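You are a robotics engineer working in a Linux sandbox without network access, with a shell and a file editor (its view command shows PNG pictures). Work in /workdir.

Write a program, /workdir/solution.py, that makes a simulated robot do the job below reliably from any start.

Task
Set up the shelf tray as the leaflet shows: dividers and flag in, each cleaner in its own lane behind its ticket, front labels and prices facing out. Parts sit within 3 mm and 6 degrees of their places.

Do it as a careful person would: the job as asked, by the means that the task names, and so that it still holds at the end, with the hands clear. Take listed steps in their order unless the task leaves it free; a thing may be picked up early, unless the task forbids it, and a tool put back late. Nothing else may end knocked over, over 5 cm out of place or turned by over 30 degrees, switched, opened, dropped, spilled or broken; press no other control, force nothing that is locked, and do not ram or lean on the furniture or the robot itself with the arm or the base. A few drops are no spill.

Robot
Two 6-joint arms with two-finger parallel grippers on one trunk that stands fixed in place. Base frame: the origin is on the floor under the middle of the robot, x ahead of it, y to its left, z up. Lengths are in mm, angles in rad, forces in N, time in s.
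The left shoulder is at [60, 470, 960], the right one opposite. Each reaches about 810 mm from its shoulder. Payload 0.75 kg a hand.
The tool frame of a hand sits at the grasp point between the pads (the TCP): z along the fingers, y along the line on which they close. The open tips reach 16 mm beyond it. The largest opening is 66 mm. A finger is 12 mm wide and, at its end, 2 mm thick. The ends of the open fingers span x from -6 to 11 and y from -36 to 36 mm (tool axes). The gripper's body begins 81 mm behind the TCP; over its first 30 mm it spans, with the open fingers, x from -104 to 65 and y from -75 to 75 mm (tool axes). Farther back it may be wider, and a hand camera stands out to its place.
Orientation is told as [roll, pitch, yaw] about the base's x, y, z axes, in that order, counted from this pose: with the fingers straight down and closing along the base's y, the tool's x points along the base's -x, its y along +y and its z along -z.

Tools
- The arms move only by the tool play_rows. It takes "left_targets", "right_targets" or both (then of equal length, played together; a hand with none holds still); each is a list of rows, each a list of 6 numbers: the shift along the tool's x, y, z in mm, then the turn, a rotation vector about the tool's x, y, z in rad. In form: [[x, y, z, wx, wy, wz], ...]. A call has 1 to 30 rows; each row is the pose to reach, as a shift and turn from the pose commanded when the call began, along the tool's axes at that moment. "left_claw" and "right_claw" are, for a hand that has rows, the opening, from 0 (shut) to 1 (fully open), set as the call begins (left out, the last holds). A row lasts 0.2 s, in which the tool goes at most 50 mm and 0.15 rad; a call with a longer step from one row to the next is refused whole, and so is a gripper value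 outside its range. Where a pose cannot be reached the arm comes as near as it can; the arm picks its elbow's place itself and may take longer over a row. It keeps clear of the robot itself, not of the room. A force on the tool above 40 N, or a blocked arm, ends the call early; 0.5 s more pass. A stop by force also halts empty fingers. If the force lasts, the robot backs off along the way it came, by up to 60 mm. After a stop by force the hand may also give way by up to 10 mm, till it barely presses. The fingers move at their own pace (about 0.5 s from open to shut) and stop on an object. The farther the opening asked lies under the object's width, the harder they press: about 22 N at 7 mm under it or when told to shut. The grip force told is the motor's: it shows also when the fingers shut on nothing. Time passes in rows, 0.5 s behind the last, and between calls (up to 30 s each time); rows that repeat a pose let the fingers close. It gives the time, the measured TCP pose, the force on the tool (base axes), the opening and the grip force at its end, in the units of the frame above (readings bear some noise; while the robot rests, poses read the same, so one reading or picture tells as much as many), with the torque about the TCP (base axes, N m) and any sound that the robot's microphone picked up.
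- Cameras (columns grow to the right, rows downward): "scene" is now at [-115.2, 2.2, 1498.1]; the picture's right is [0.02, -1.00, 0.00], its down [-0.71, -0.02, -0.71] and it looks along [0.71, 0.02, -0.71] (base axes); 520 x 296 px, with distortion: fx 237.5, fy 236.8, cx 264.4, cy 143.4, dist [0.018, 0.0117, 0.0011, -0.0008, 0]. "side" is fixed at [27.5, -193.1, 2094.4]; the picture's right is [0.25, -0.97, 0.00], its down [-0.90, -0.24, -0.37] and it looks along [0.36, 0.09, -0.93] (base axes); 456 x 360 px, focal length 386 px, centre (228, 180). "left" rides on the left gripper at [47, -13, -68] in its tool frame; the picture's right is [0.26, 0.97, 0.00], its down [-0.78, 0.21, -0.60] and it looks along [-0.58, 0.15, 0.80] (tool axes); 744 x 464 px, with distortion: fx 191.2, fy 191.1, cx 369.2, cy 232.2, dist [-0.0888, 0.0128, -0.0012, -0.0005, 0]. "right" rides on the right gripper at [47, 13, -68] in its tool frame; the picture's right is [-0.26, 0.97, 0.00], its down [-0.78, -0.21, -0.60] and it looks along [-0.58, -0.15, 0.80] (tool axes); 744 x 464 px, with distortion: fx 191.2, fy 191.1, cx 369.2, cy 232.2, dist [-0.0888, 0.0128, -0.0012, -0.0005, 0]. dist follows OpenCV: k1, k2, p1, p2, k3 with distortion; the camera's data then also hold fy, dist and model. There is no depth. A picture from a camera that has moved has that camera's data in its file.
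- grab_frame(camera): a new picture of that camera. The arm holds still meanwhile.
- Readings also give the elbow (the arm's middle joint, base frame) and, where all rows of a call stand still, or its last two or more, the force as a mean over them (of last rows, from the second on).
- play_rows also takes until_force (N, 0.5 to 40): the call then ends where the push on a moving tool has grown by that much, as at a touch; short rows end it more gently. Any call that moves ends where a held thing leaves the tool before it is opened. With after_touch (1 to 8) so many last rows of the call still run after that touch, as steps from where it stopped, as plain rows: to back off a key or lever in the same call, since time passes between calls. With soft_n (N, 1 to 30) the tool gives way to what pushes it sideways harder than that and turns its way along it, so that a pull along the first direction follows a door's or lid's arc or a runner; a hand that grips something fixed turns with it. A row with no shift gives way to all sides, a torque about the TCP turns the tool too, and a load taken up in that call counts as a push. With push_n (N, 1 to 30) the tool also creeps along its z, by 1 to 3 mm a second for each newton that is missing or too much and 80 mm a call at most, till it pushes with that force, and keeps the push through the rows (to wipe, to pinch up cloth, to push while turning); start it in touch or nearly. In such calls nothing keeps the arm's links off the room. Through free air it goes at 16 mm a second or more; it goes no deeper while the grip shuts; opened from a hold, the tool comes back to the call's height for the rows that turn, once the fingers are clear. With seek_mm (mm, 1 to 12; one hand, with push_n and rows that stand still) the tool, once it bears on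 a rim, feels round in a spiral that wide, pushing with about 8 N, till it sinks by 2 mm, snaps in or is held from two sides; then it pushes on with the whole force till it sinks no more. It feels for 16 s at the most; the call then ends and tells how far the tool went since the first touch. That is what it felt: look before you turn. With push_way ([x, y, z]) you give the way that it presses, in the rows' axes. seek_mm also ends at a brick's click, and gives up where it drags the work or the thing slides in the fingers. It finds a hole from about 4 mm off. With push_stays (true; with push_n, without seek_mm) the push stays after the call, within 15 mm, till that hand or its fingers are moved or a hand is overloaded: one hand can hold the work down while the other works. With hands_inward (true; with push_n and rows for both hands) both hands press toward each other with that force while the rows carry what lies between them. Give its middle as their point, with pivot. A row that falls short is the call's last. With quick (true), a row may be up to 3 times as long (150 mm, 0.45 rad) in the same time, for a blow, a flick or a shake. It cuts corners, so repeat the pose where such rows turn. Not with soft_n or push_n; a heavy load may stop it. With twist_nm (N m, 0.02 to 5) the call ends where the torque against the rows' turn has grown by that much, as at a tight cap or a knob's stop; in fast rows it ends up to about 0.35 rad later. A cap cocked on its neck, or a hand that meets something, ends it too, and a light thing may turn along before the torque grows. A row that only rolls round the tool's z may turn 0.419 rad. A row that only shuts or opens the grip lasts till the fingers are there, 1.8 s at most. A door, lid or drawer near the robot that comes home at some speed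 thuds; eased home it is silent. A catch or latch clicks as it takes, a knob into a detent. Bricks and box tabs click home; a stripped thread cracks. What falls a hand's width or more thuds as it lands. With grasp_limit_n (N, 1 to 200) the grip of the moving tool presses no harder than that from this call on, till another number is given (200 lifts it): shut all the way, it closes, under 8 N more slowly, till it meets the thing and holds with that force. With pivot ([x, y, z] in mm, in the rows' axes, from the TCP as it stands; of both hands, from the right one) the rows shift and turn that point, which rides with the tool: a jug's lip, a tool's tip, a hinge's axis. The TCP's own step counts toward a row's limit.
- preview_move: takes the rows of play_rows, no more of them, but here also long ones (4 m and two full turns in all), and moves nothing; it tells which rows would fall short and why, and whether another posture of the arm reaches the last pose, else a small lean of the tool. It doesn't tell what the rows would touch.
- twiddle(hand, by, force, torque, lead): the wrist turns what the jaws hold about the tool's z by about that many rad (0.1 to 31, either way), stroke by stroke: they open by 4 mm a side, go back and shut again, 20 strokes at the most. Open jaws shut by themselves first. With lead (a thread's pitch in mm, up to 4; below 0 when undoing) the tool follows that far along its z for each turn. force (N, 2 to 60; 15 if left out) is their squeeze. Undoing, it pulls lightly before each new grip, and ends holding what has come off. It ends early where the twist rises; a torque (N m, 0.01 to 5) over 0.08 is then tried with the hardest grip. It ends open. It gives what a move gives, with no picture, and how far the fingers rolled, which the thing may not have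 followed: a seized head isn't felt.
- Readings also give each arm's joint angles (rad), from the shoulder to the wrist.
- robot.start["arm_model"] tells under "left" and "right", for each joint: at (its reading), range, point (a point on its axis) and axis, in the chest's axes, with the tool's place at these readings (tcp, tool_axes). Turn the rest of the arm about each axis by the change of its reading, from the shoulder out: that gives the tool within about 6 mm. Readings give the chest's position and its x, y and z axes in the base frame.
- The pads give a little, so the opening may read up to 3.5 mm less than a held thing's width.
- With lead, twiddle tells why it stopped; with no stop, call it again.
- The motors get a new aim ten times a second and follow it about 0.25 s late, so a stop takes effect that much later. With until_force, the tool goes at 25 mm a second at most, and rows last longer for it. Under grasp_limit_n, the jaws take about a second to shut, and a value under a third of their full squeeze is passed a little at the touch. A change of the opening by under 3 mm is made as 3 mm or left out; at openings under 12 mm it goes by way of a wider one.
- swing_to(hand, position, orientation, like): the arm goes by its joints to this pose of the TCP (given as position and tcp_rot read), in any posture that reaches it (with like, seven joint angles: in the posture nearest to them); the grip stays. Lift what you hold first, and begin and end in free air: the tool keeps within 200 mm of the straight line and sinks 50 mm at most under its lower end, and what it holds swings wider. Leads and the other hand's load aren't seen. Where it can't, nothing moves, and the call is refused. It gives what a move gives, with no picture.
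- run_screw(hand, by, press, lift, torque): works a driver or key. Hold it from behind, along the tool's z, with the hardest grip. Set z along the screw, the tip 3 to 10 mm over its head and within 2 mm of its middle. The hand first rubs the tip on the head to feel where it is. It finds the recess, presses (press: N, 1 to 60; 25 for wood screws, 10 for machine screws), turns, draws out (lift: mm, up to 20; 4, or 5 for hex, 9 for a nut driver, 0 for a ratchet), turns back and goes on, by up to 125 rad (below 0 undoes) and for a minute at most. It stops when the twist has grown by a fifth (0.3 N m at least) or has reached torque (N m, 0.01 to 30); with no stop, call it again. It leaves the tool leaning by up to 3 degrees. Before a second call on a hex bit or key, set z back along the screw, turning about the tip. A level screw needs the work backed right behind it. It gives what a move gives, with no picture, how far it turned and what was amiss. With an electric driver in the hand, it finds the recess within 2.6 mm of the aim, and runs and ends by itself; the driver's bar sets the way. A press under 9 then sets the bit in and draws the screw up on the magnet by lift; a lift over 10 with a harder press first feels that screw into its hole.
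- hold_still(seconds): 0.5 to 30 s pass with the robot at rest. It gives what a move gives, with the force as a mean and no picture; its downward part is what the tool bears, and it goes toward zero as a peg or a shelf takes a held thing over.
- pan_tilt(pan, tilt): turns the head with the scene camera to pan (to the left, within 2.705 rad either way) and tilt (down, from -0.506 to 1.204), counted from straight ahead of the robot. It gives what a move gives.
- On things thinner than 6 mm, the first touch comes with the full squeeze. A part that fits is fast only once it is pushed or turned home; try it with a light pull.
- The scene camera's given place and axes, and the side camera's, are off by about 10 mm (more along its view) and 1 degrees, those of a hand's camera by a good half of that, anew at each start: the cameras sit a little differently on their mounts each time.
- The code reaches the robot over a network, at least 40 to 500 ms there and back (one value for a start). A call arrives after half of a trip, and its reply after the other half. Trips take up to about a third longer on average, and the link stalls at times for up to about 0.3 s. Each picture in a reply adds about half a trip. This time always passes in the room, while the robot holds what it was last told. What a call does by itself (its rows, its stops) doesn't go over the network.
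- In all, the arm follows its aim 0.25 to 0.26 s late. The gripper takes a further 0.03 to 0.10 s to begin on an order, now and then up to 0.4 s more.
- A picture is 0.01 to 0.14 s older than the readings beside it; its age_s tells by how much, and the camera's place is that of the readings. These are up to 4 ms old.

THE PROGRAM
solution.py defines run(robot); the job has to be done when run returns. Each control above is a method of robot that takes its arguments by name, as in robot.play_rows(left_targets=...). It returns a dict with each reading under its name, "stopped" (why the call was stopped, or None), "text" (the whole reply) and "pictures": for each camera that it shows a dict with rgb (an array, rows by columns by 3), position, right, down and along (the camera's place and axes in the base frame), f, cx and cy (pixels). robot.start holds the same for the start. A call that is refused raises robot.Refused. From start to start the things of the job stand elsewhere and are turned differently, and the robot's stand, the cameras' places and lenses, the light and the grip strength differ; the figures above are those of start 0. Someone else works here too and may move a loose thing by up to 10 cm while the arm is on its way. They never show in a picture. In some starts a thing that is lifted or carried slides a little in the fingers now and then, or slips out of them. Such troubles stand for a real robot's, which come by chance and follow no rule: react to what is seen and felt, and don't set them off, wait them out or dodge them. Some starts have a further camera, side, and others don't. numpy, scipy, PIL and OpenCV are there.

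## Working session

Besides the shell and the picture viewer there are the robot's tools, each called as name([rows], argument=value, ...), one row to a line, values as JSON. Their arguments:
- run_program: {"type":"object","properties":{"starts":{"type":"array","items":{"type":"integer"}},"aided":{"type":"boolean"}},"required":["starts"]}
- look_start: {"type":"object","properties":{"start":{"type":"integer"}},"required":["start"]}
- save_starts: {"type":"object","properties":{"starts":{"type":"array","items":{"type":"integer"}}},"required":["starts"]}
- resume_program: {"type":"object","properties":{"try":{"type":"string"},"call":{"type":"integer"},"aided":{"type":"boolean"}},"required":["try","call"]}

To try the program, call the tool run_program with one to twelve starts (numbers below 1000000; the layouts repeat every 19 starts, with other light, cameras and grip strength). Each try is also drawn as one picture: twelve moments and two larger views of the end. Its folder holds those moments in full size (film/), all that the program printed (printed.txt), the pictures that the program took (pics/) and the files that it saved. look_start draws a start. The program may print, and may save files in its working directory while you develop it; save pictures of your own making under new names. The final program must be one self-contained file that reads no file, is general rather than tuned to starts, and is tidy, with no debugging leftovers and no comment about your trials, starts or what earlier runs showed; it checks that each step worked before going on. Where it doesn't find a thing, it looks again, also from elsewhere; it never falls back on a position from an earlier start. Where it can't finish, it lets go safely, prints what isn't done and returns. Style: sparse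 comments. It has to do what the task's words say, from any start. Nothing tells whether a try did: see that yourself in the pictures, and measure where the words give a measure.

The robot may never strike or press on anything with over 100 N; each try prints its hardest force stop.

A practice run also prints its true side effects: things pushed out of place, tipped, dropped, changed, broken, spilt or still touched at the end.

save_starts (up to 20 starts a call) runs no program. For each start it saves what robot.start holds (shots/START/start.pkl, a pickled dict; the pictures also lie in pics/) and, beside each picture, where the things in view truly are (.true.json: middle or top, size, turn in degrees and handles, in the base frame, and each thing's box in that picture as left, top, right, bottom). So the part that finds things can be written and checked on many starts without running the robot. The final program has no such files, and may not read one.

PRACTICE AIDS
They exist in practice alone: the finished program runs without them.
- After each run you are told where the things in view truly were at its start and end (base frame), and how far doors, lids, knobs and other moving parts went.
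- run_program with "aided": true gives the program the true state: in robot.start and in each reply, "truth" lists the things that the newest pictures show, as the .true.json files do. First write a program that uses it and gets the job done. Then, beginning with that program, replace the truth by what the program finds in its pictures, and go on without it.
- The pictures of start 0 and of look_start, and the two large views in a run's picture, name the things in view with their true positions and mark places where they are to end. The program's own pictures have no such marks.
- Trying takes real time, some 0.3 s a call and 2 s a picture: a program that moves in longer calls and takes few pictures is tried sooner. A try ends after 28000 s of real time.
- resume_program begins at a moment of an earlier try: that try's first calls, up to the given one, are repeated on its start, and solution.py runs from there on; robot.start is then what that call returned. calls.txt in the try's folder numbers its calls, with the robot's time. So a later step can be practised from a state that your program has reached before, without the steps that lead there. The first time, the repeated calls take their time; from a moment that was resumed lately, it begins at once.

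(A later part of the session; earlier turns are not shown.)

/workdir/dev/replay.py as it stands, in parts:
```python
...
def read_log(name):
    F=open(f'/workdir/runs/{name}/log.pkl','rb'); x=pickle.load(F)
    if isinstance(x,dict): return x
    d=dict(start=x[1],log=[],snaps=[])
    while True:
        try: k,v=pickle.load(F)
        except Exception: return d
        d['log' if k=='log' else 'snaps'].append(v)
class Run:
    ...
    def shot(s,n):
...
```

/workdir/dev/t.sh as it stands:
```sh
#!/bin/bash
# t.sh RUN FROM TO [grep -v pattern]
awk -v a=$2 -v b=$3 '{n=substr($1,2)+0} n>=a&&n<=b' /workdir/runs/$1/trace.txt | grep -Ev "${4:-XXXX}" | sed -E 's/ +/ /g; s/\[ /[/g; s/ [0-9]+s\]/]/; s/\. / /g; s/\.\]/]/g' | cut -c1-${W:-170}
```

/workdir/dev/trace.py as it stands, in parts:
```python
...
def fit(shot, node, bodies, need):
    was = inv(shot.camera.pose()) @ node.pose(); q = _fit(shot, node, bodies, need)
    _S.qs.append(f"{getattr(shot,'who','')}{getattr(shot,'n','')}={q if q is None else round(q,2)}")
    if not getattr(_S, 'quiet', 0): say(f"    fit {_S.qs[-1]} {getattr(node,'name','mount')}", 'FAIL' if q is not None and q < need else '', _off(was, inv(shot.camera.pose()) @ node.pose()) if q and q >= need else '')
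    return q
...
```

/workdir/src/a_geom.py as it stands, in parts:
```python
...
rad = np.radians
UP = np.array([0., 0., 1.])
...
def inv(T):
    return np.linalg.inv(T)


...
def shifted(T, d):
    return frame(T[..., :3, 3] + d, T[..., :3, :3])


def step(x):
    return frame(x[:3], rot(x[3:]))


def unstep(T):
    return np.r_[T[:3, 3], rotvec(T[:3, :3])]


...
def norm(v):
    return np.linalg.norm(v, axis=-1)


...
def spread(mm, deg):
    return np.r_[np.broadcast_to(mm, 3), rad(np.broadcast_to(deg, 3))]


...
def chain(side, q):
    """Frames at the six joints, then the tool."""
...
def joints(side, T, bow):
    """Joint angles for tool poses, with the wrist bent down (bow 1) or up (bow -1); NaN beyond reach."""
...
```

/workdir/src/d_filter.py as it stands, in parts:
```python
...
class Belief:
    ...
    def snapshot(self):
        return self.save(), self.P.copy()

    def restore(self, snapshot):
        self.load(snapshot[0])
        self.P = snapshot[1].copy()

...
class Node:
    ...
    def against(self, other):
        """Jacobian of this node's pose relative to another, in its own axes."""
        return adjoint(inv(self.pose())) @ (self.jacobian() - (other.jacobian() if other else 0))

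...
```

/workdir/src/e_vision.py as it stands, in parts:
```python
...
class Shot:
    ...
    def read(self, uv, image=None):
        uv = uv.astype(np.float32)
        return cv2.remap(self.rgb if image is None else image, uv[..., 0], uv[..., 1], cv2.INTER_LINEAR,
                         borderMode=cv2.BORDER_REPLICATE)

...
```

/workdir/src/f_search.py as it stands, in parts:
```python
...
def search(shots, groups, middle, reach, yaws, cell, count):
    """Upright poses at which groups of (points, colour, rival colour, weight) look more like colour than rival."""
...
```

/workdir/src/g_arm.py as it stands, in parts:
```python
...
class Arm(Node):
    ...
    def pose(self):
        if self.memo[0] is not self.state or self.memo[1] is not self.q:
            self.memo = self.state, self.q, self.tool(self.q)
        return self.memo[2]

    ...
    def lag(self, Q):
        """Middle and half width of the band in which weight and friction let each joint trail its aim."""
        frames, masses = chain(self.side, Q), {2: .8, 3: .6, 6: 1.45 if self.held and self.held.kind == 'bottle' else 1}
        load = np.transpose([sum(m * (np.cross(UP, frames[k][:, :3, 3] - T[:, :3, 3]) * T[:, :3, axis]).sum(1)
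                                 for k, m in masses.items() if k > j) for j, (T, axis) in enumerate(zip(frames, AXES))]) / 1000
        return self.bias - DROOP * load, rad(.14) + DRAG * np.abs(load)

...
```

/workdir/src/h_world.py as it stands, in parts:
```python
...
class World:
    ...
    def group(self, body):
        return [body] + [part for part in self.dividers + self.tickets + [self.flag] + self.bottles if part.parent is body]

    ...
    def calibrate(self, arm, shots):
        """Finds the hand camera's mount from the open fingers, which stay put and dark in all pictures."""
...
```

```bash
cd /workdir; cat > tmp/slips.py <<'EOF'
exec(open('/workdir/dev/replay.py').read())
for d in sorted(glob.glob('/workdir/runs/'+sys.argv[1]+'*')):
    log=read_log(os.path.basename(d))['log']
    for n,(name,a,r) in enumerate(log):
        if r.get('stopped') and 'left the tool' in r['stopped']:
            side='left' if 'left_targets' in a else 'right'; print(os.path.basename(d),n+1,side,r['stopped'])
            for name,a,r in log[n-5:n+2]:
                if side+'_position' in r: print('    ',len(a.get(side+'_targets',[])),a.get(side+'_claw',''),r['time_s'],r[side+'_position'],'gap',r[side+'_finger_gap'],'F',r[side+'_gripper_force'],r.get('heard',''))
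EOF
OMP_NUM_THREADS=1 python3 tmp/slips.py 013 | cut -c1-150 | head -50; grep -n -A32 "def pick" tmp/src_012/j_job.py | tail -16
```

```text
013_start29 734 right stopped in row 6 (right hand): the held thing left the tool; the commanded pose is now the measured one
     4  1344.2 [355.3, -238.0, 1008.2] gap 52.1 F 0.1 
     5  1345.8 [355.3, -239.0, 1008.9] gap 52.1 F 0.2 
     3 0.0 1347.3 [355.3, -239.0, 1008.8] gap 23.1 F 32.5 
     5  1348.9 [354.9, -238.2, 1016.5] gap 23.1 F 32.9 
     8  1351.1 [355.9, -236.9, 1054.6] gap 0.0 F 25.6 
     0  1352.0 [355.7, -236.8, 1053.2] gap 0.0 F 25.9 
013_start32 1157 right stopped in row 9 (right hand): the held thing left the tool; the commanded pose is now the measured one
     5  2215.8 [478.6, -455.6, 1065.0] gap 52.1 F 0.0 
     4  2217.2 [478.3, -455.7, 1064.6] gap 52.1 F 0.0 
     3 0.0 2218.7 [477.5, -455.3, 1065.7] gap 22.4 F 26.8 
     6  2220.6 [477.1, -455.8, 1069.4] gap 22.4 F 26.9 
     9  2223.2 [478.6, -454.9, 1118.5] gap 0.0 F 21.4 
     0  2224.1 [478.8, -455.1, 1116.9] gap 0.0 F 20.4 
013_start35 644 left stopped in row 8 (left hand): the held thing left the tool; the commanded pose is now the measured one
     5  1126.2 [431.2, 89.5, 1062.8] gap 52.1 F 0.1 
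     5  1128.5 [431.6, 89.6, 1058.2] gap 52.1 F 0.1 
     3 0.0 1129.8 [431.7, 89.3, 1057.8] gap 25.4 F 27.1 
     5  1131.4 [430.6, 88.9, 1063.5] gap 25.4 F 27.6 
     11  1133.8 [431.0, 87.9, 1119.2] gap 0.0 F 19.0 
     0  1134.6 [431.0, 87.5, 1115.7] gap 0.0 F 19.0 
013_start36 521 right stopped in row 8 (right hand): the held thing left the tool; the commanded pose is now the measured one
     4  1021.0 [367.2, -397.5, 1036.3] gap 52.3 F 0.0 
     4  1023.7 [367.5, -397.6, 1032.1] gap 52.3 F 0.1 
     3 0.0 1025.5 [367.5, -397.1, 1031.2] gap 20.9 F 32.6 
     6  1027.5 [368.0, -397.7, 1039.9] gap 20.9 F 32.8 
     8  1030.3 [368.8, -396.0, 1079.2] gap 0.0 F 23.8 
     0  1031.2 [368.9, -396.4, 1077.4] gap 0.0 F 24.7 
013_start37 37 left stopped in row 1 (left hand): the held thing left the tool; the commanded pose is now the measured one
     3 0.0 99.0 [459.3, 320.3, 940.5] gap 2.9 F 32.8 
     6  101.2 [458.7, 320.3, 947.5] gap 2.9 F 32.9 
     8  103.8 [459.3, 322.1, 992.0] gap 4.2 F 0.1 
     17  107.6 [459.7, 322.0, 994.4] gap 0.0 F 25.9 
     0  108.8 [459.4, 322.1, 992.9] gap 0.0 F 25.9 
013_start44 790 right stopped in row 7 (right hand): the held thing left the tool; the commanded pose is now the measured one
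     4  1487.1 [458.2, -406.5, 1068.7] gap 52.1 F 0.1 
     4  1489.1 [458.0, -406.8, 1065.0] gap 52.1 F 0.1 
     3 0.0 1490.5 [458.6, -406.1, 1066.1] gap 22.4 F 32.9 
     6  1492.3 [458.3, -406.0, 1070.7] gap 22.4 F 33.0 
     8  1494.7 [458.5, -406.6, 1116.1] gap 0.0 F 24.8 
     0  1495.5 [458.7, -406.7, 1114.5] gap 0.0 F 25.6 
013_start46 69 left stopped in row 8 (left hand): the held thing left the tool; the commanded pose is now the measured one
     4  144.5 [390.5, 2.6, 944.0] gap 27.9 F 0.0 
     6  146.5 [390.1, 0.9, 951.0] gap 27.9 F 0.1 
     6  148.4 [391.2, 1.8, 948.6] gap 27.9 F 0.0 
     3 0.0 150.0 [391.5, 2.2, 948.2] gap 2.9 F 26.5 
     6  152.0 [390.6, 2.5, 954.5] gap 2.9 F 26.1 
     8  154.5 [390.3, 3.0, 999.2] gap 0.0 F 20.5 
     0  155.5 [390.6, 2.9, 995.1] gap 0.0 F 19.9 
176-        for _ in range(4):
177-            arm.glide(tool(0))
178-            if (np.abs(miss()) < (1.5, .7, 1.5)).all():
179-                break
180-        if norm(miss()) < 5:
181-            arm.grip(0)
182-        if abs(arm.gap - part.width) > (1.6 if part.width < 4 else 5):
183-            arm.grip(part.opening)
184-            arm.glide(tool(1), 12)
185-            return False
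186-        pads, twist = frame(put(grasp, PINCH), np.c_[np.cross(grasp[:3, 1], UP), grasp[:3, 1], UP]), part.kind == 'bottle'
187-        part.pass_to(arm)
188-        part.loosen(spread((.7, 5, .7), (4, 1, 1.2 if twist else 4)), pads)
189-        part.pin(inv(grasp), spread((1e3, .35, 1e3), (.7, 1e3, 1e3 if twist else .7)), pads)
190-        arm.held = part
191-        arm.fade(150)
```

```bash
cd /workdir; W=170 dev/t.sh 013_start30 0 26 "glide" | head -50; echo; W=150 dev/t.sh 013_start42 1011 1040 "fit tray" | head -50
```

```text
[2 p0] go left [225 520 1210] az10 t25u ok [0.1 -0.3 0.5 -0.1 -0.1 0.1] bow 1
[4 p0] go right [225 -520 1210] az-10 t25u ok [-0.4 -1.3 -1.9 0 0.2 -0.2] bow 1
[4 p0] OVERVIEW ['tray', 'holder', 'carton']
[6 p1] hunt tray True [400 18.1 876 ] -1 true-bel [-4 -22.1 0 -1.3]
[6 p1] hunt holder True [429 443.9 876 ] 2 
[6 p1] hunt carton True [417.7 -403.6 876 ] -2 
[7 p1] go left [266 398 1112] az-15 t35u ok [-0.4 0.9 -2.5 0.1 -0.1 -0.3] bow 1
[9 p2] go left [332 104 1079] az-45 t35u ok [0.4 0.1 0.5 -0.2 -0 -0 ] bow 1
[11 p3] go left [234 339 996] az15 t80u ok [0.3 0.2 -0.2 0.2 0.3 -0 ] bow 1
[12 p4] fit =0.96 mount [-9.9 1.1 13.1 0.1 -0.2 0.1]
[12 p4] fit tray L1=0.55 [-0.9 17.6 1.5 -0.9 1.3 1.3] 
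[12 p4] fit holder L1=0.21 FAIL 
[12 p4] fit tray L2=0.46 FAIL 
[12 p4] fit holder L2=0.31 FAIL 
[12 p4] fit tray L3=0.32 FAIL 
[12 p4] fit holder L3=0.32 JUMP L3=0.54 [9.7 -32.4 -1.5 -1.3 -0.3 -0.2] 
[12 p4] tickets True [array([-60., -61]), array([-105., 10]), array([-105., -61]), array([-60., 10])]
[13 p4] go left [225 520 1210] az10 t25u ok [0 -0.9 0.3 0 0 0.1] bow 1
[14 p4] go right [335 -64 1078] az45 t35u ok [-1.7 1.2 -1.9 -0.1 -0.4 -0.1] bow 1
[16 p5] go right [381 -460 1173] az45 t20u ok [2.4 0.6 1.3 -0.4 0.4 0.2] bow 1
[18 p6] go right [258 -418 1198] az0 t35u ok [-1.4 1.5 0.2 -0.3 -0.1 0.1] bow 1
[20 p7] go right [350 -313 1150] az-60 t35u ok [0.5 0.3 1.1 -0 -0.1 0.2] bow 1
[22 p8] go right [239 -418 1072] az0 t65u ok [0.5 0.7 -0.1 -0.6 -0.1 -0.1] bow 1
[23 p9] fit =0.98 mount [-3.2 -0.8 1.6 0 0.1 -0.1]
[23 p9] fit tray R4=0.44 FAIL 
[23 p9] fit carton R4=0.03 FAIL 
[23 p9] fit tray R5=0.69 [-11.5 -3.4 -3.1 0.1 2 -1.3] 
[23 p9] fit carton R5=0.31 FAIL 
[23 p9] fit tray R6=0.54 JUMP R6=0.65 [-1.9 -10.8 -7.1 -0.1 0.6 -1.8] 
[23 p9] fit carton R6=0.28 FAIL 
[23 p9] fit tray R7=None 
[23 p9] fit carton R7=0.39 FAIL 
[23 p9] fit tray R8=0.75 [7.5 -15.7 -22.5 -1.7 1.7 -1.1] 
[23 p9] fit carton R8=0.13 FAIL 
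[23 p9] hunt toilet cleaner True [348.9 -540.1 879.8] -49 true-bel [1.1 -14.9 0.2 20.9]
[23 p9] hunt bathroom cleaner True [369.9 -281.2 880.1] 4 true-bel [-2 -13.7 -0.1 -1.8]
[23 p9] hunt floor cleaner True [363.9 -378.2 879.7] -8 true-bel [-2.9 -10.7 0.3 -0.7]
[23 p9] hunt bleach True [357.3 -470 879.8] 69 true-bel [-3.3 -9.9 0.2 -2.8]
[23 p9] hunt toilet cleaner True [455.4 -292.8 880.3] 168 true-bel [-2.4 -12.2 -0.3 -0.2]
[23 p9] hunt bathroom cleaner True [445.2 -450.1 880 ] 74 true-bel [-3.2 -10.8 0 2 ]
[23 p9] hunt floor cleaner True [441.1 -537.4 880 ] 4 true-bel [-80 148.5 -0 -13 ]
[23 p9] hunt bleach True [449.7 -378.2 880 ] -166 true-bel [-2.7 -11.8 -0 122.3]
[23 p9] PLAN divider left [394 228 941] az3 t15u > [398 19 945] az-2 t15u stand tray [0 7.2] true-bel [-7.8 -7.9 0 -2.9] | tray true-bel [-0 -16.3 0.1 0.1]
[24 p9] go right [324 -135 1091] az60 t50u ok [-1.1 -0.3 0.2 0.1 0.2 0.3] bow 1
[25 p9] go left [394 228 989] az3 t15u ok [-0 -0.3 0.7 -0 0.3 -0.1] bow 1
[26 p10] fit holder L9=0.17 FAIL 
[26 p10] fit divider L9=0.16 JUMP L9=0.57 [-0.4 13.7 -1 -0.6 0.1 -3.2] 

[1011 p333] go right [486 -381 1089] az-15 t35u ok [-0.3 -0.1 1.1 0.1 0.1 0.1] bow 1
[1012 p334] fit carton R333=0.84 [0.5 -0.5 -0.7 -0.2 0 0.1] 
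[1012 p334] fit bathroom cleaner R333=0.84 [-0.1 0.5 -0.1 0.1 -0 0.3] lead 1
[1013 p334] go right [440 -400 1258] az0 t20u ok [0.3 -0.5 1.2 0 -0 -0 ] bow 1
[1014 p335] fit carton R334=0.8 [0.1 -0.4 0.4 -0 -0 -0.1] 
[1014 p335] fit bathroom cleaner R334=0.84 [-0.1 0.2 0 0 0 -0.1] lead 1
[1014 p335] PLAN bathroom cleaner right [561 -373 1049] az-65 t60u > [468 74 1058] az52 t60u goal true-bel [-3.7 1 0.8 -177.5] | tray true-bel [-3.8 0
[1015 p335] go left [334 167 1150] az-30 t35u ok [0.3 1.5 -0.6 -0 0 0.2] bow 1
[1016 p335] go right [561 -373 1097] az-65 t60u ok [0.9 1.2 1.2 0.3 -0.1 -0.3] bow 1
[1017 p336] fit carton R335=0.73 [0 0.6 -0.7 0 0.1 0.1] 
[1017 p336] fit bathroom cleaner R335=0.65 [-0.2 -0.2 0 -0 -0 0.3] lead 2
[1018 p336] glide r [561 -373 1084.9] miss [1 0.6 -0.6] [0.2 -0.1 -0.1] F [10.5 6.2 1.9] 
[1019 p336] glide r [560.9 -373 1063.3] miss [-0.1 0.6 2 ] [-0.2 0.1 0.4] F [4 2.1 1.3] 
[1020 p336] glide r [560.9 -373 1052.7] miss [-0.5 -0.1 1 ] [0.3 -0.1 0.1] F [0.4 0.1 2.9] 
[1021 p337] fit carton R336=0.67 [0 0 -0.1 0 0.1 -0 ] 
[1021 p337] fit bathroom cleaner R336=0.71 [0.1 -0.1 -0.1 0 -0 -179.5] lead 9
[1022 p337] glide r SHORT [565.4 -382.4 1048.8] miss [-4.3 8.1 3.6] [-132.1 -0.2 -75.7] F [-7 -3.1 -0.4] 
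[1023 p337] glide r SHORT [565.4 -382.4 1048.8] miss [-3.9 8.9 2.3] [-131.7 -0.3 -75.2] F [-8.5 -5.3 -0.6] 
[1023 p337] glide r SHORT [565.4 -382.4 1048.8] miss [-3.9 8.9 2.3] [-131.7 -0.3 -75.2] F [-8.5 -5.3 -0.6] 
[1023 p337] glide r SHORT [565.4 -382.4 1048.8] miss [-3.9 8.9 2.3] [-131.7 -0.3 -75.2] F [-8.5 -5.3 -0.6] 
[1024 p337] grip right 0 -> 25.2
[1025 p337] glide r SHORT [561.3 -374 1059.5] miss [0.1 -0.1 -8.2] [0.2 -0 0.1] F [-1.6 -0.5 -0.2] T
[1025 p337] glide r SHORT [561.3 -374 1099.5] miss [0.1 -0.1 -48.2] [0.2 -0 0.1] F [-1.6 -0.5 -0.2] T
[1025 p337] pick True gap 25.2
[1027 p339] fit carton L337=0.57 R338=0.68 [-0.7 0 -0.5 -0.1 0.3 -0.5] 
[1027 p339] fit bathroom cleaner L337=0.67 R338=0.44 [1.7 -1.3 -0 -0.4 -0.5 -0.3] lead 9
[1027 p339] inspect True vs place [34.1 -464.1 -8.7 0 -0.1 64.1] sd [2.8 2.7 1 0.8 0.9 1.6] gap 25.2 true-bel [-2.7 0.5 1 2 ] | tray true-bel [-3.8 0.
[1027 p339] CHOOSE carton [-35 110] False
[1028 p339] go left [225 520 1210] az10 t25u ok [0.6 -0.9 1 0 -0.1 0.2] bow 1
[1028 p339] go right [500 -226 1100] az-50 t61u NOGO [-33.1 -48.2 157.2 36.7 -0.1 20.7] bow 1
[1028 p339] CHOOSE carton [-35 110] False
[1029 p339] go left [225 520 1210] az10 t25u ok [0.3 0 0.7 0.1 0.3 -0 ] bow 1
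[1029 p339] go right [499 -228 1100] az-20 t61u NOGO [-11.7 -116.2 118.9 62.9 -0.2 35.3] bow 1
[1029 p339] CHOOSE carton [-35 110] False
[1030 p339] go left [225 520 1210] az10 t25u ok [0.3 1.4 -0.3 0 0.1 -0 ] bow 1
[1030 p339] go right [501 -234 1100] az70 t61u NOGO [96.2 -105.1 -73.5 141.5 -0.5 79.2] bow 1
[1030 p339] CHOOSE carton [-35 55] False
[1031 p339] go left [225 520 1210] az10 t25u ok [0.5 2 -0.3 0 -0.1 -0 ] bow 1
[1031 p339] go right [493 -280 1100] az-50 t61u NOGO [-14.6 -8.2 124.7 36.7 -0.2 20.6] bow 1
[1031 p339] CHOOSE carton [-35 55] False
[1032 p339] go left [225 520 1210] az10 t25u ok [-0.6 2.1 0.5 0 0.1 -0.1] bow 1
[1032 p339] go right [492 -282 1100] az-20 t61u NOGO [-5.6 -63.1 108.2 62.9 -0.3 35.3] bow 1
[1032 p339] CHOOSE carton [-35 55] False
[1033 p339] go left [225 520 1210] az10 t25u ok [0.7 1.1 -0.3 0.1 -0 -0 ] bow 1
[1033 p339] go right [495 -288 1100] az70 t61u NOGO [70.3 -92.8 -27.2 141.5 -0.5 79.2] bow 1
[1033 p339] CHOOSE carton [-35 55] False
[1034 p339] go left [225 520 1210] az10 t25u ok [-0.3 1.7 0.8 0.2 0.2 -0 ] bow 1
[1034 p339] go right [497 -289 1100] az100 t61u NOGO [88.9 -49.1 -60.3 -146.5 0.4 -81.9] bow 1
[1034 p339] CHOOSE tray [-31 -43.7] False
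[1035 p339] go left [225 520 1210] az10 t25u ok [-0.4 1.7 -0.2 -0.1 -0.1 -0.4] bow 1
```

```bash
cd /workdir; for d in runs/01[23]*; do echo $(basename $d) $(awk '/hunt toilet/{exit} /fit (tray|holder|carton) [LR]/{print}' $d/trace.txt | sed -E 's/.*fit (.)[a-z]* ([LR][0-9])=([0-9.a-zA-Z]*)( JUMP)?.*/\1\2=\3\4/; s/0\././; s/None/-/' | tr '\n' ' '); done
```

```text
012_start20
012_start21
012_start22
012_start23
012_start25
012_start26
012_start27
012_start28
013_start29 tL1=.8 hL1=.51 tL2=.77 hL2=.26 tL3=.86 hL3=.47 tR4=.8 cR4=.74 tR5=.73 cR5=.41 tR6=.68 cR6=.32 tR7=- cR7=.4 tR8=.34 cR8=.21
013_start30 tL1=.55 hL1=.21 tL2=.46 hL2=.31 tL3=.32 hL3=.32 JUMP tR4=.44 cR4=.03 tR5=.69 cR5=.31 tR6=.54 JUMP cR6=.28 tR7=- cR7=.39 tR8=.75 cR8=.13
013_start32 tL1=.84 hL1=.6 tL2=.83 hL2=.42 tL3=.9 hL3=.6 tR4=.87 cR4=.82 tR5=.7 cR5=.42 tR6=.65 cR6=.43 tR7=- cR7=.39 JUMP tR8=.31 cR8=.33
013_start33 tL1=.83 hL1=.57 tL2=.82 hL2=.52 tL3=.72 hL3=.58 tR4=.84 cR4=.64 tR5=.67 cR5=.39 tR6=.58 cR6=.45 tR7=- cR7=.42 tR8=.32 cR8=.34
013_start34 tL1=.85 hL1=.55 tL2=.8 hL2=.39 JUMP tL3=.89 hL3=.51 tR4=.88 cR4=.73 tR5=.77 cR5=.39 tR6=.64 cR6=.41 tR7=- cR7=.42 tR8=.56 cR8=.18
013_start35 tL1=.9 hL1=.54 tL2=.83 hL2=.2 tL3=.89 hL3=.55 tR4=.82 cR4=.84 tR5=.69 cR5=.41 tR6=.71 cR6=.44 tR7=- cR7=.4 tR8=.48 cR8=.41
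013_start36 tL1=.86 hL1=.58 tL2=.83 hL2=.39 tL3=.9 hL3=.57 tR4=.86 cR4=.74 tR5=.69 cR5=.4 tR6=.71 cR6=.44 tR7=- cR7=.42 tR8=.62 cR8=.39
013_start37 tL1=.73 hL1=.48 tL2=.75 hL2=.33 tL3=.86 hL3=.5 tR4=.77 cR4=.9 tR5=.66 cR5=.42 tR6=.87 cR6=.35 tR7=- cR7=.42 tR8=.74 cR8=.31
013_start42 tL1=.86 hL1=.54 tL2=.75 hL2=.34 tL3=.78 hL3=.51 tR4=.82 cR4=.7 tR5=.63 cR5=.39 tR6=.63 cR6=.41 tR7=- cR7=.38 tR8=.64 cR8=.5
013_start44 tL1=.85 hL1=.62 tL2=.85 hL2=.42 tL3=.89 hL3=.55 tR4=.72 cR4=.66 tR5=.69 cR5=.4 tR6=.54 cR6=.33 tR7=- cR7=.4 tR8=.52 cR8=.1
013_start46 tL1=.89 hL1=.54 tL2=.79 hL2=.3 tL3=.88 hL3=.56 tR4=.78 cR4=.8 tR5=.6 cR5=.4 tR6=.74 cR6=.4 tR7=- cR7=.43 tR8=.62 cR8=.44
013_start47 tL1=.8 hL1=.59 tL2=.82 hL2=- tL3=.78 hL3=.56 tR4=.87 cR4=.8 tR5=.77 cR5=.43 tR6=.6 cR6=.38 tR7=- cR7=.42 tR8=.38 cR8=.28
```

```bash
cd /workdir; cat > tmp/sv.py <<'EOF'
exec(open('/workdir/dev/replay.py').read())
r=Run(sys.argv[1]); j=r.job
shots=[r.shot(n) for n in (1,2,3)]
j.calibrate(j.left,shots); before=j.belief.snapshot()
for k in range(3):
  for body in (j.tray,j.holder):
    out=[]
    for t in range(8):
        j.belief.restore(before); sh=shots[k]; was=inv(sh.camera.pose())@body.pose(); t0=time.process_time()
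        J=body.against(sh.camera); C=J@j.belief.P@J.T
        q=fit(sh,body,j.group(body),.2); d=unstep(inv(was)@inv(sh.camera.pose())@body.pose())
        out.append((q or 0,np.sqrt(d@inv(C)@d),d))
    print(k+1,body.name,' '.join(f'{q:.2f}/{m:.1f}' for q,m,d in out),max(out,key=lambda o:o[0])[2]*[1,1,1,57,57,57],round(time.process_time()-t0,2))
print(np.sqrt(np.diag(C))*[1,1,1,57,57,57])
EOF
OMP_NUM_THREADS=1 python3 tmp/sv.py 013_start30; OMP_NUM_THREADS=1 python3 tmp/sv.py 013_start37
```

```text
1 tray 0.56/1.8 0.53/1.7 0.55/1.7 0.53/1.9 0.53/1.7 0.54/1.9 0.55/1.7 0.54/1.8 [-0.99 17.57  1.58 -0.89  1.36  1.32] 0.08
1 holder 0.55/1.7 0.55/1.7 0.55/1.7 0.55/1.7 0.54/1.7 0.55/1.7 0.55/1.7 0.55/1.7 [ -6.31 -29.29 -12.27  -2.56   2.6    0.01] 0.12
2 tray 0.81/1.7 0.81/1.7 0.81/1.7 0.81/1.7 0.82/1.7 0.81/1.8 0.81/1.7 0.81/1.8 [ -8.3  -17.47  -5.13  -1.16   3.21   0.95] 0.11
2 holder 0.51/1.2 0.50/1.2 0.50/1.2 0.51/1.2 0.51/1.2 0.51/1.2 0.39/1.1 0.51/1.2 [-16.43 -17.02 -11.41  -0.84   1.92   0.21] 0.05
3 tray 0.81/1.2 0.42/1.0 0.54/1.1 0.57/1.0 0.56/0.9 0.76/1.2 0.74/1.3 0.72/1.2 [14.19 -1.84 16.23 -2.97 -0.02  1.21] 0.03
3 holder 0.55/1.6 0.55/1.6 0.55/1.6 0.55/1.6 0.55/1.6 0.55/1.6 0.55/1.6 0.55/1.6 [ 6.4  -3.19  0.49 -1.75 -0.5   2.1 ] 0.12
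[17.35 24.94 14.83  3.31  2.14  2.86]
1 tray 0.72/1.2 0.75/1.2 0.75/1.2 0.74/1.3 0.74/1.2 0.73/1.3 0.73/1.3 0.76/1.2 [-3.87  5.85 -9.86  1.28 -0.3  -2.05] 0.09
1 holder 0.46/1.5 0.46/1.5 0.45/1.3 0.47/1.4 0.45/1.4 0.45/1.5 0.45/1.6 0.45/1.5 [10.75  7.14  0.56  1.12 -1.1  -0.71] 0.13
2 tray 0.75/1.4 0.75/1.4 0.75/1.4 0.75/1.4 0.75/1.4 0.74/1.4 0.74/1.4 0.74/1.4 [ 7.25  7.27 -0.39  0.68 -0.69 -2.09] 0.11
2 holder 0.28/1.9 0.25/1.7 0.26/1.4 0.25/1.8 0.21/1.6 0.25/1.4 0.25/1.6 0.25/1.5 [40.44  3.43  9.79  0.25 -1.83 -2.15] 0.04
3 tray 0.85/0.9 0.85/0.9 0.85/0.9 0.84/0.9 0.88/0.9 0.86/0.9 0.86/0.9 0.85/0.9 [  2.95   7.8  -14.61   2.37   0.18  -0.63] 0.03
3 holder 0.49/1.0 0.50/1.0 0.50/1.0 0.50/1.0 0.50/1.0 0.50/1.0 0.50/1.0 0.50/1.0 [ 7.71  9.2   0.93  1.74  0.44 -0.64] 0.12
[19.63 22.71 17.91  3.38  2.08  2.82]
```

```bash
cd /workdir; cat > tmp/q.py <<'EOF'
exec(open('/workdir/dev/replay.py').read())
log=read_log('013_start37')['log']
for n,(name,a,r) in enumerate(log):
    if n>27:
        if 'left_position' in r: print(n+1,name,r['time_s'],r['left_position'],r['left_tcp_rot'],r['left_finger_gap'],r['left_gripper_force'],r.get('heard'))
        else: print(n+1,name,[(t['centre'],t['foot_top_z'],t['yaw'],t.get('tilt')) for t in r['truth'] if 'divider' in t['name']])
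print(r['truth'][0] if 'truth' in r else '')
EOF
OMP_NUM_THREADS=1 python3 tmp/q.py | cut -c1-260; W=200 dev/t.sh 013_start37 28 40; ls runs/013_start37/film | head -20
```

```text
29 play_rows 94.5 [459.0, 320.8, 944.3] [0.021, -0.602, -0.044] 27.9 0.0 None
30 grab_frame [([485.0, 400.0, 916.0], [884.0, 949.0], -90.0, 0), ([485.0, 360.0, 916.0], [884.0, 949.0], -90.0, 0), ([485.0, 320.0, 916.0], [884.0, 949.0], -90.0, 0)]
31 play_rows 97.3 [459.4, 320.5, 940.5] [0.026, -0.609, -0.049] 27.9 0.0 None
32 play_rows 99.0 [459.3, 320.3, 940.5] [0.026, -0.611, -0.047] 2.9 32.8 None
33 play_rows 101.2 [458.7, 320.3, 947.5] [0.028, -0.609, -0.049] 2.9 32.9 None
34 play_rows 103.8 [459.3, 322.1, 992.0] [0.028, -0.607, -0.044] 4.2 0.1 None
35 grab_frame [([485.0, 400.0, 916.0], [884.0, 949.0], -90.0, 0), ([485.0, 360.0, 916.0], [884.0, 949.0], -90.0, 0), ([485.0, 304.0, 928.0], [901.0, 956.0], -90.0, 35)]
36 grab_frame [([485.0, 400.0, 916.0], [884.0, 949.0], -90.0, 0), ([485.0, 360.0, 916.0], [884.0, 949.0], -90.0, 0), ([485.0, 294.0, 917.0], [899.0, 934.0], -90.0, 61)]
37 play_rows 107.6 [459.7, 322.0, 994.4] [0.026, -0.613, -0.042] 0.0 25.9 None
38 swing_to 108.8 [459.4, 322.1, 992.9] [0.029, -0.609, -0.044] 0.0 25.9 None
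39 play_rows 113.4 [429.3, 240.1, 1067.9] [0.054, -0.665, -0.061] 0.0 25.8 None
40 play_rows 118.5 [472.9, 7.7, 1027.1] [0.021, -0.798, -0.059] 0.0 25.9 None
41 play_rows 122.5 [504.5, 334.7, 1158.3] [0.106, -0.55, 0.112] 65.5 0.1 None
42 play_rows 127.0 [225.3, 521.7, 1209.0] [0.014, -0.433, 0.14] 65.5 0.1 None
43 play_rows 132.6 [225.2, 521.5, 1208.2] [0.012, -0.429, 0.14] 65.5 0.0 None
{'name': 'shelf tray', 'centre': [510.0, 98.0, 904.0], 'size': [335.0, 182.0, 57.0], 'yaw': -91.0, 'tilt': 0, 'foot_top_z': [876.0, 933.0]}
[28 p10] glide l [459.9 316.4 955.1] miss [-1.1 -1 -0.1] [0.1 0.2 -0.2] F [0.9 -1.4 3.2] 
[29 p10] glide l [459.8 316.4 944.6] miss [-0.1 0.7 -0 ] [0.1 0.3 -0.1] F [-0.2 -0.1 2.9] 
[30 p11] fit holder L10=0.55 [0.2 -0.1 -0 -0 0 0 ] 
[30 p11] fit divider L10=0.86 [0 -0 0 0 -0 -0] 
[31 p11] glide l [459.8 316.4 940.7] miss [0.1 0.5 -0 ] [0 -0.1 0.1] F [0.3 0.3 2.2] 
[32 p11] grip left 0 -> 2.9
[33 p11] glide l [459.9 316.6 948.7] miss [-0.6 -0 -1 ] [-0.1 0.1 0.1] F [1 -0.5 -5.3] T
[34 p11] glide l [459.9 316.6 992.7] miss [0.1 1.7 -0.4] [-0.2 0.2 -0.1] F [0.7 0.1 -4.9] T
[34 p11] pick True gap 4.2
[36 p13] fit holder R11=0.47 L12=0.56 [-0.5 -0.2 -0.8 -0.1 0.1 -0 ] 
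[36 p13] fit divider R11=0.23 L12=0.06 JUMP R11=0.55 L12=0.03 [-5.3 -0.1 -28.2 0 10.4 -0.3] 
[36 p13] inspect True vs place [-34.5 318.8 19.6 0.1 10.6 1.2] sd [2 1.8 2.3 1.7 2.1 1.7] gap 4.2 true-bel [-2.2 -24.4 -8.7 0.3] | tray true-bel [0.4 4.1 -0.2 0.6]
[36 p13] CHOOSE tray [0 -95] True
[37 p13] !! {'stopped': 'stopped in row 1 (left hand): the held thing left the tool; the commanded pose is now the measured one'}
[40 p13] go left [471 -0 1020] az-1 t46u ok [-5.6 3.7 -4.2 0.4 -0.2 -0.4] bow 1
00_0s.png
01_14s.png
02_21s.png
03_31s.png
04_45s.png
05_56s.png
06_61s.png
07_83s.png
08_94s.png
09_108s.png
10_122s.png
11_133s.png
```

```bash
cd /workdir; cat > tmp/band.py <<'EOF'
exec(open('/workdir/dev/replay.py').read())
r=Run('013_start47'); r.shot(221); arm=r.job.left; q0=arm.q.copy(); rng=np.random.default_rng(0); held=arm.held.state
mid,half=[x[0] for x in arm.lag(q0[None])]; print(np.degrees(half))
foot=lambda q:(chain('left',q)[-1]@held)[:3,3]
def plant(q,aim,err):
    T=chain('left',aim)[-1]@step(rng.standard_normal(6)*spread(.7,.2)); a=joints('left',T,1)-mid+err
    return np.clip(q,a-half,a+half)
for g in (.004,.05,.1,.2,.3):
    E=[];N=[];O=[]
    for t in range(600):
        err=rng.standard_normal(6)*rad(.05); q=q0.copy(); T=shifted(chain('left',q0)[-1],44*UP); qt=joints('left',T,1); goal=foot(qt); e=[]
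        for k in range(4):
            q=plant(q,qt+mid+half*np.clip((qt-q)/rad(g),-1,1),err); e.append(foot(q)-goal)
        E.append(e); n=0
        while norm((foot(q)-goal)[:2])>.7 and n<20: q=plant(q,qt+mid+half*np.clip((qt-q)/rad(g),-1,1),err); n+=1
        N.append(n); O.append(foot(plant(q,q+mid,err))-foot(q))
    E=np.array(E); print(g,'rms',np.sqrt((E**2).mean(0))[[0,1,3]].round(2).tolist(),'tries',np.mean(N).round(1),'open',np.std(O,0))
EOF
OMP_NUM_THREADS=1 python3 tmp/band.py
```

```text
[0.14 0.91 0.47 0.26 0.16 0.14]
0.004 rms [[1.03, 1.08, 0.9], [0.92, 1.05, 1.06], [0.96, 1.1, 1.14]] tries 3.1 open [0.57 1.03 0.47]
0.05 rms [[1.04, 1.12, 0.94], [0.96, 1.04, 1.11], [0.9, 1.07, 1.19]] tries 3.2 open [0.59 0.98 0.51]
0.1 rms [[1.06, 1.07, 0.97], [0.9, 1.03, 1.07], [0.9, 1.05, 1.25]] tries 3.2 open [0.6  1.06 0.47]
0.2 rms [[1.04, 1.14, 0.94], [0.86, 1.12, 1.24], [0.92, 1.07, 1.28]] tries 3.2 open [0.64 1.08 0.47]
0.3 rms [[1.09, 1.1, 0.9], [0.92, 1.01, 1.41], [0.84, 1.04, 1.36]] tries 3.6 open [0.6  1.01 0.54]
```

```bash
cd /workdir; for d in runs/013*; do [ $d = runs/013_start30 ] || awk '/PLAN/{p=1} p' $d/trace.txt | grep -E "fit (tray|holder|carton)" ; done > tmp/anch.txt; python3 - <<'EOF'
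import re,numpy as np,collections
D=collections.defaultdict(list)
for l in open('/workdir/tmp/anch.txt'):
    name=re.search(r'fit (\w+)',l)[1]; q=re.findall(r'[LRS]\d+=([\d.]+|None)',l.split('JUMP')[0])
    for x in q: D[name,len(q)].append(np.nan if x=='None' else float(x))
    D[name,'jump'].append(float('JUMP' in l))
for k,v in sorted(D.items(),key=str):
    v=np.array(v); print(k,len(v),'none',np.isnan(v).sum(),np.nanpercentile(v,[0,1,5,25,50,75]).round(2),round(np.nanmean(v),3))
EOF
grep -h "fit" runs/013*/trace.txt | grep FAIL | grep -v "p[0-9] " | sed -E 's/ +/ /g' | cut -c1-70 | head -40
```

```text
('carton', 'jump') 226 none 0 [0. 0. 0. 0. 0. 0.] 0.018
('carton', 1) 129 none 0 [0.51 0.54 0.59 0.69 0.74 0.8 ] 0.737
('carton', 2) 194 none 0 [0.46 0.5  0.57 0.64 0.73 0.79] 0.717
('holder', 'jump') 222 none 0 [0. 0. 0. 0. 0. 0.] 0.014
('holder', 1) 148 none 0 [0.25 0.32 0.39 0.53 0.65 0.7 ] 0.616
('holder', 2) 148 none 4 [0.09 0.14 0.27 0.54 0.66 0.74] 0.627
('tray', 'jump') 1047 none 0 [0. 0. 0. 0. 0. 0.] 0.011
('tray', 1) 117 none 0 [0.52 0.54 0.64 0.72 0.77 0.83] 0.765
('tray', 2) 1858 none 6 [0.34 0.58 0.66 0.74 0.8  0.85] 0.79
('tray', 4) 4 none 0 [0.7  0.7  0.7  0.72 0.74 0.77] 0.742
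[301 p109 550s] fit holder L108=0.29 FAIL 
[332 p121 602s] fit holder L120=0.38 FAIL 
[26 p10 82s] fit holder L9=0.17 FAIL 
[30 p11 88s] fit holder L10=0.08 FAIL 
[36 p13 97s] fit holder R11=0.05 L12=0.11 FAIL 
[62 p23 148s] fit divider R21=0.11 L22=0.01 FAIL 
[73 p27 171s] fit divider R25=0.18 L26=0.13 FAIL 
[156 p47 413s] fit tray R45=0.07 L46=0.07 FAIL 
[159 p48 420s] fit holder S47=0.16 FAIL 
[161 p49 423s] fit holder S48=0.09 FAIL 
[163 p50 426s] fit holder S49=0.13 FAIL 
[165 p51 430s] fit holder S50=0.15 FAIL 
[167 p52 432s] fit holder S51=0.1 FAIL 
[301 p107 514s] fit holder L106=0.35 FAIL 
[287 p107 560s] fit holder L106=0.35 FAIL 
[202 p73 364s] fit purple ticket R71=None L72=0.4 FAIL 
[258 p95 457s] fit holder L94=0.35 FAIL 
[288 p107 508s] fit holder L106=0.38 FAIL 
[581 p193 1227s] fit bathroom cleaner L191=None R192=0.46 FAIL lead 26
[919 p298 1976s] fit toilet cleaner L297=0.36 FAIL lead 45
```

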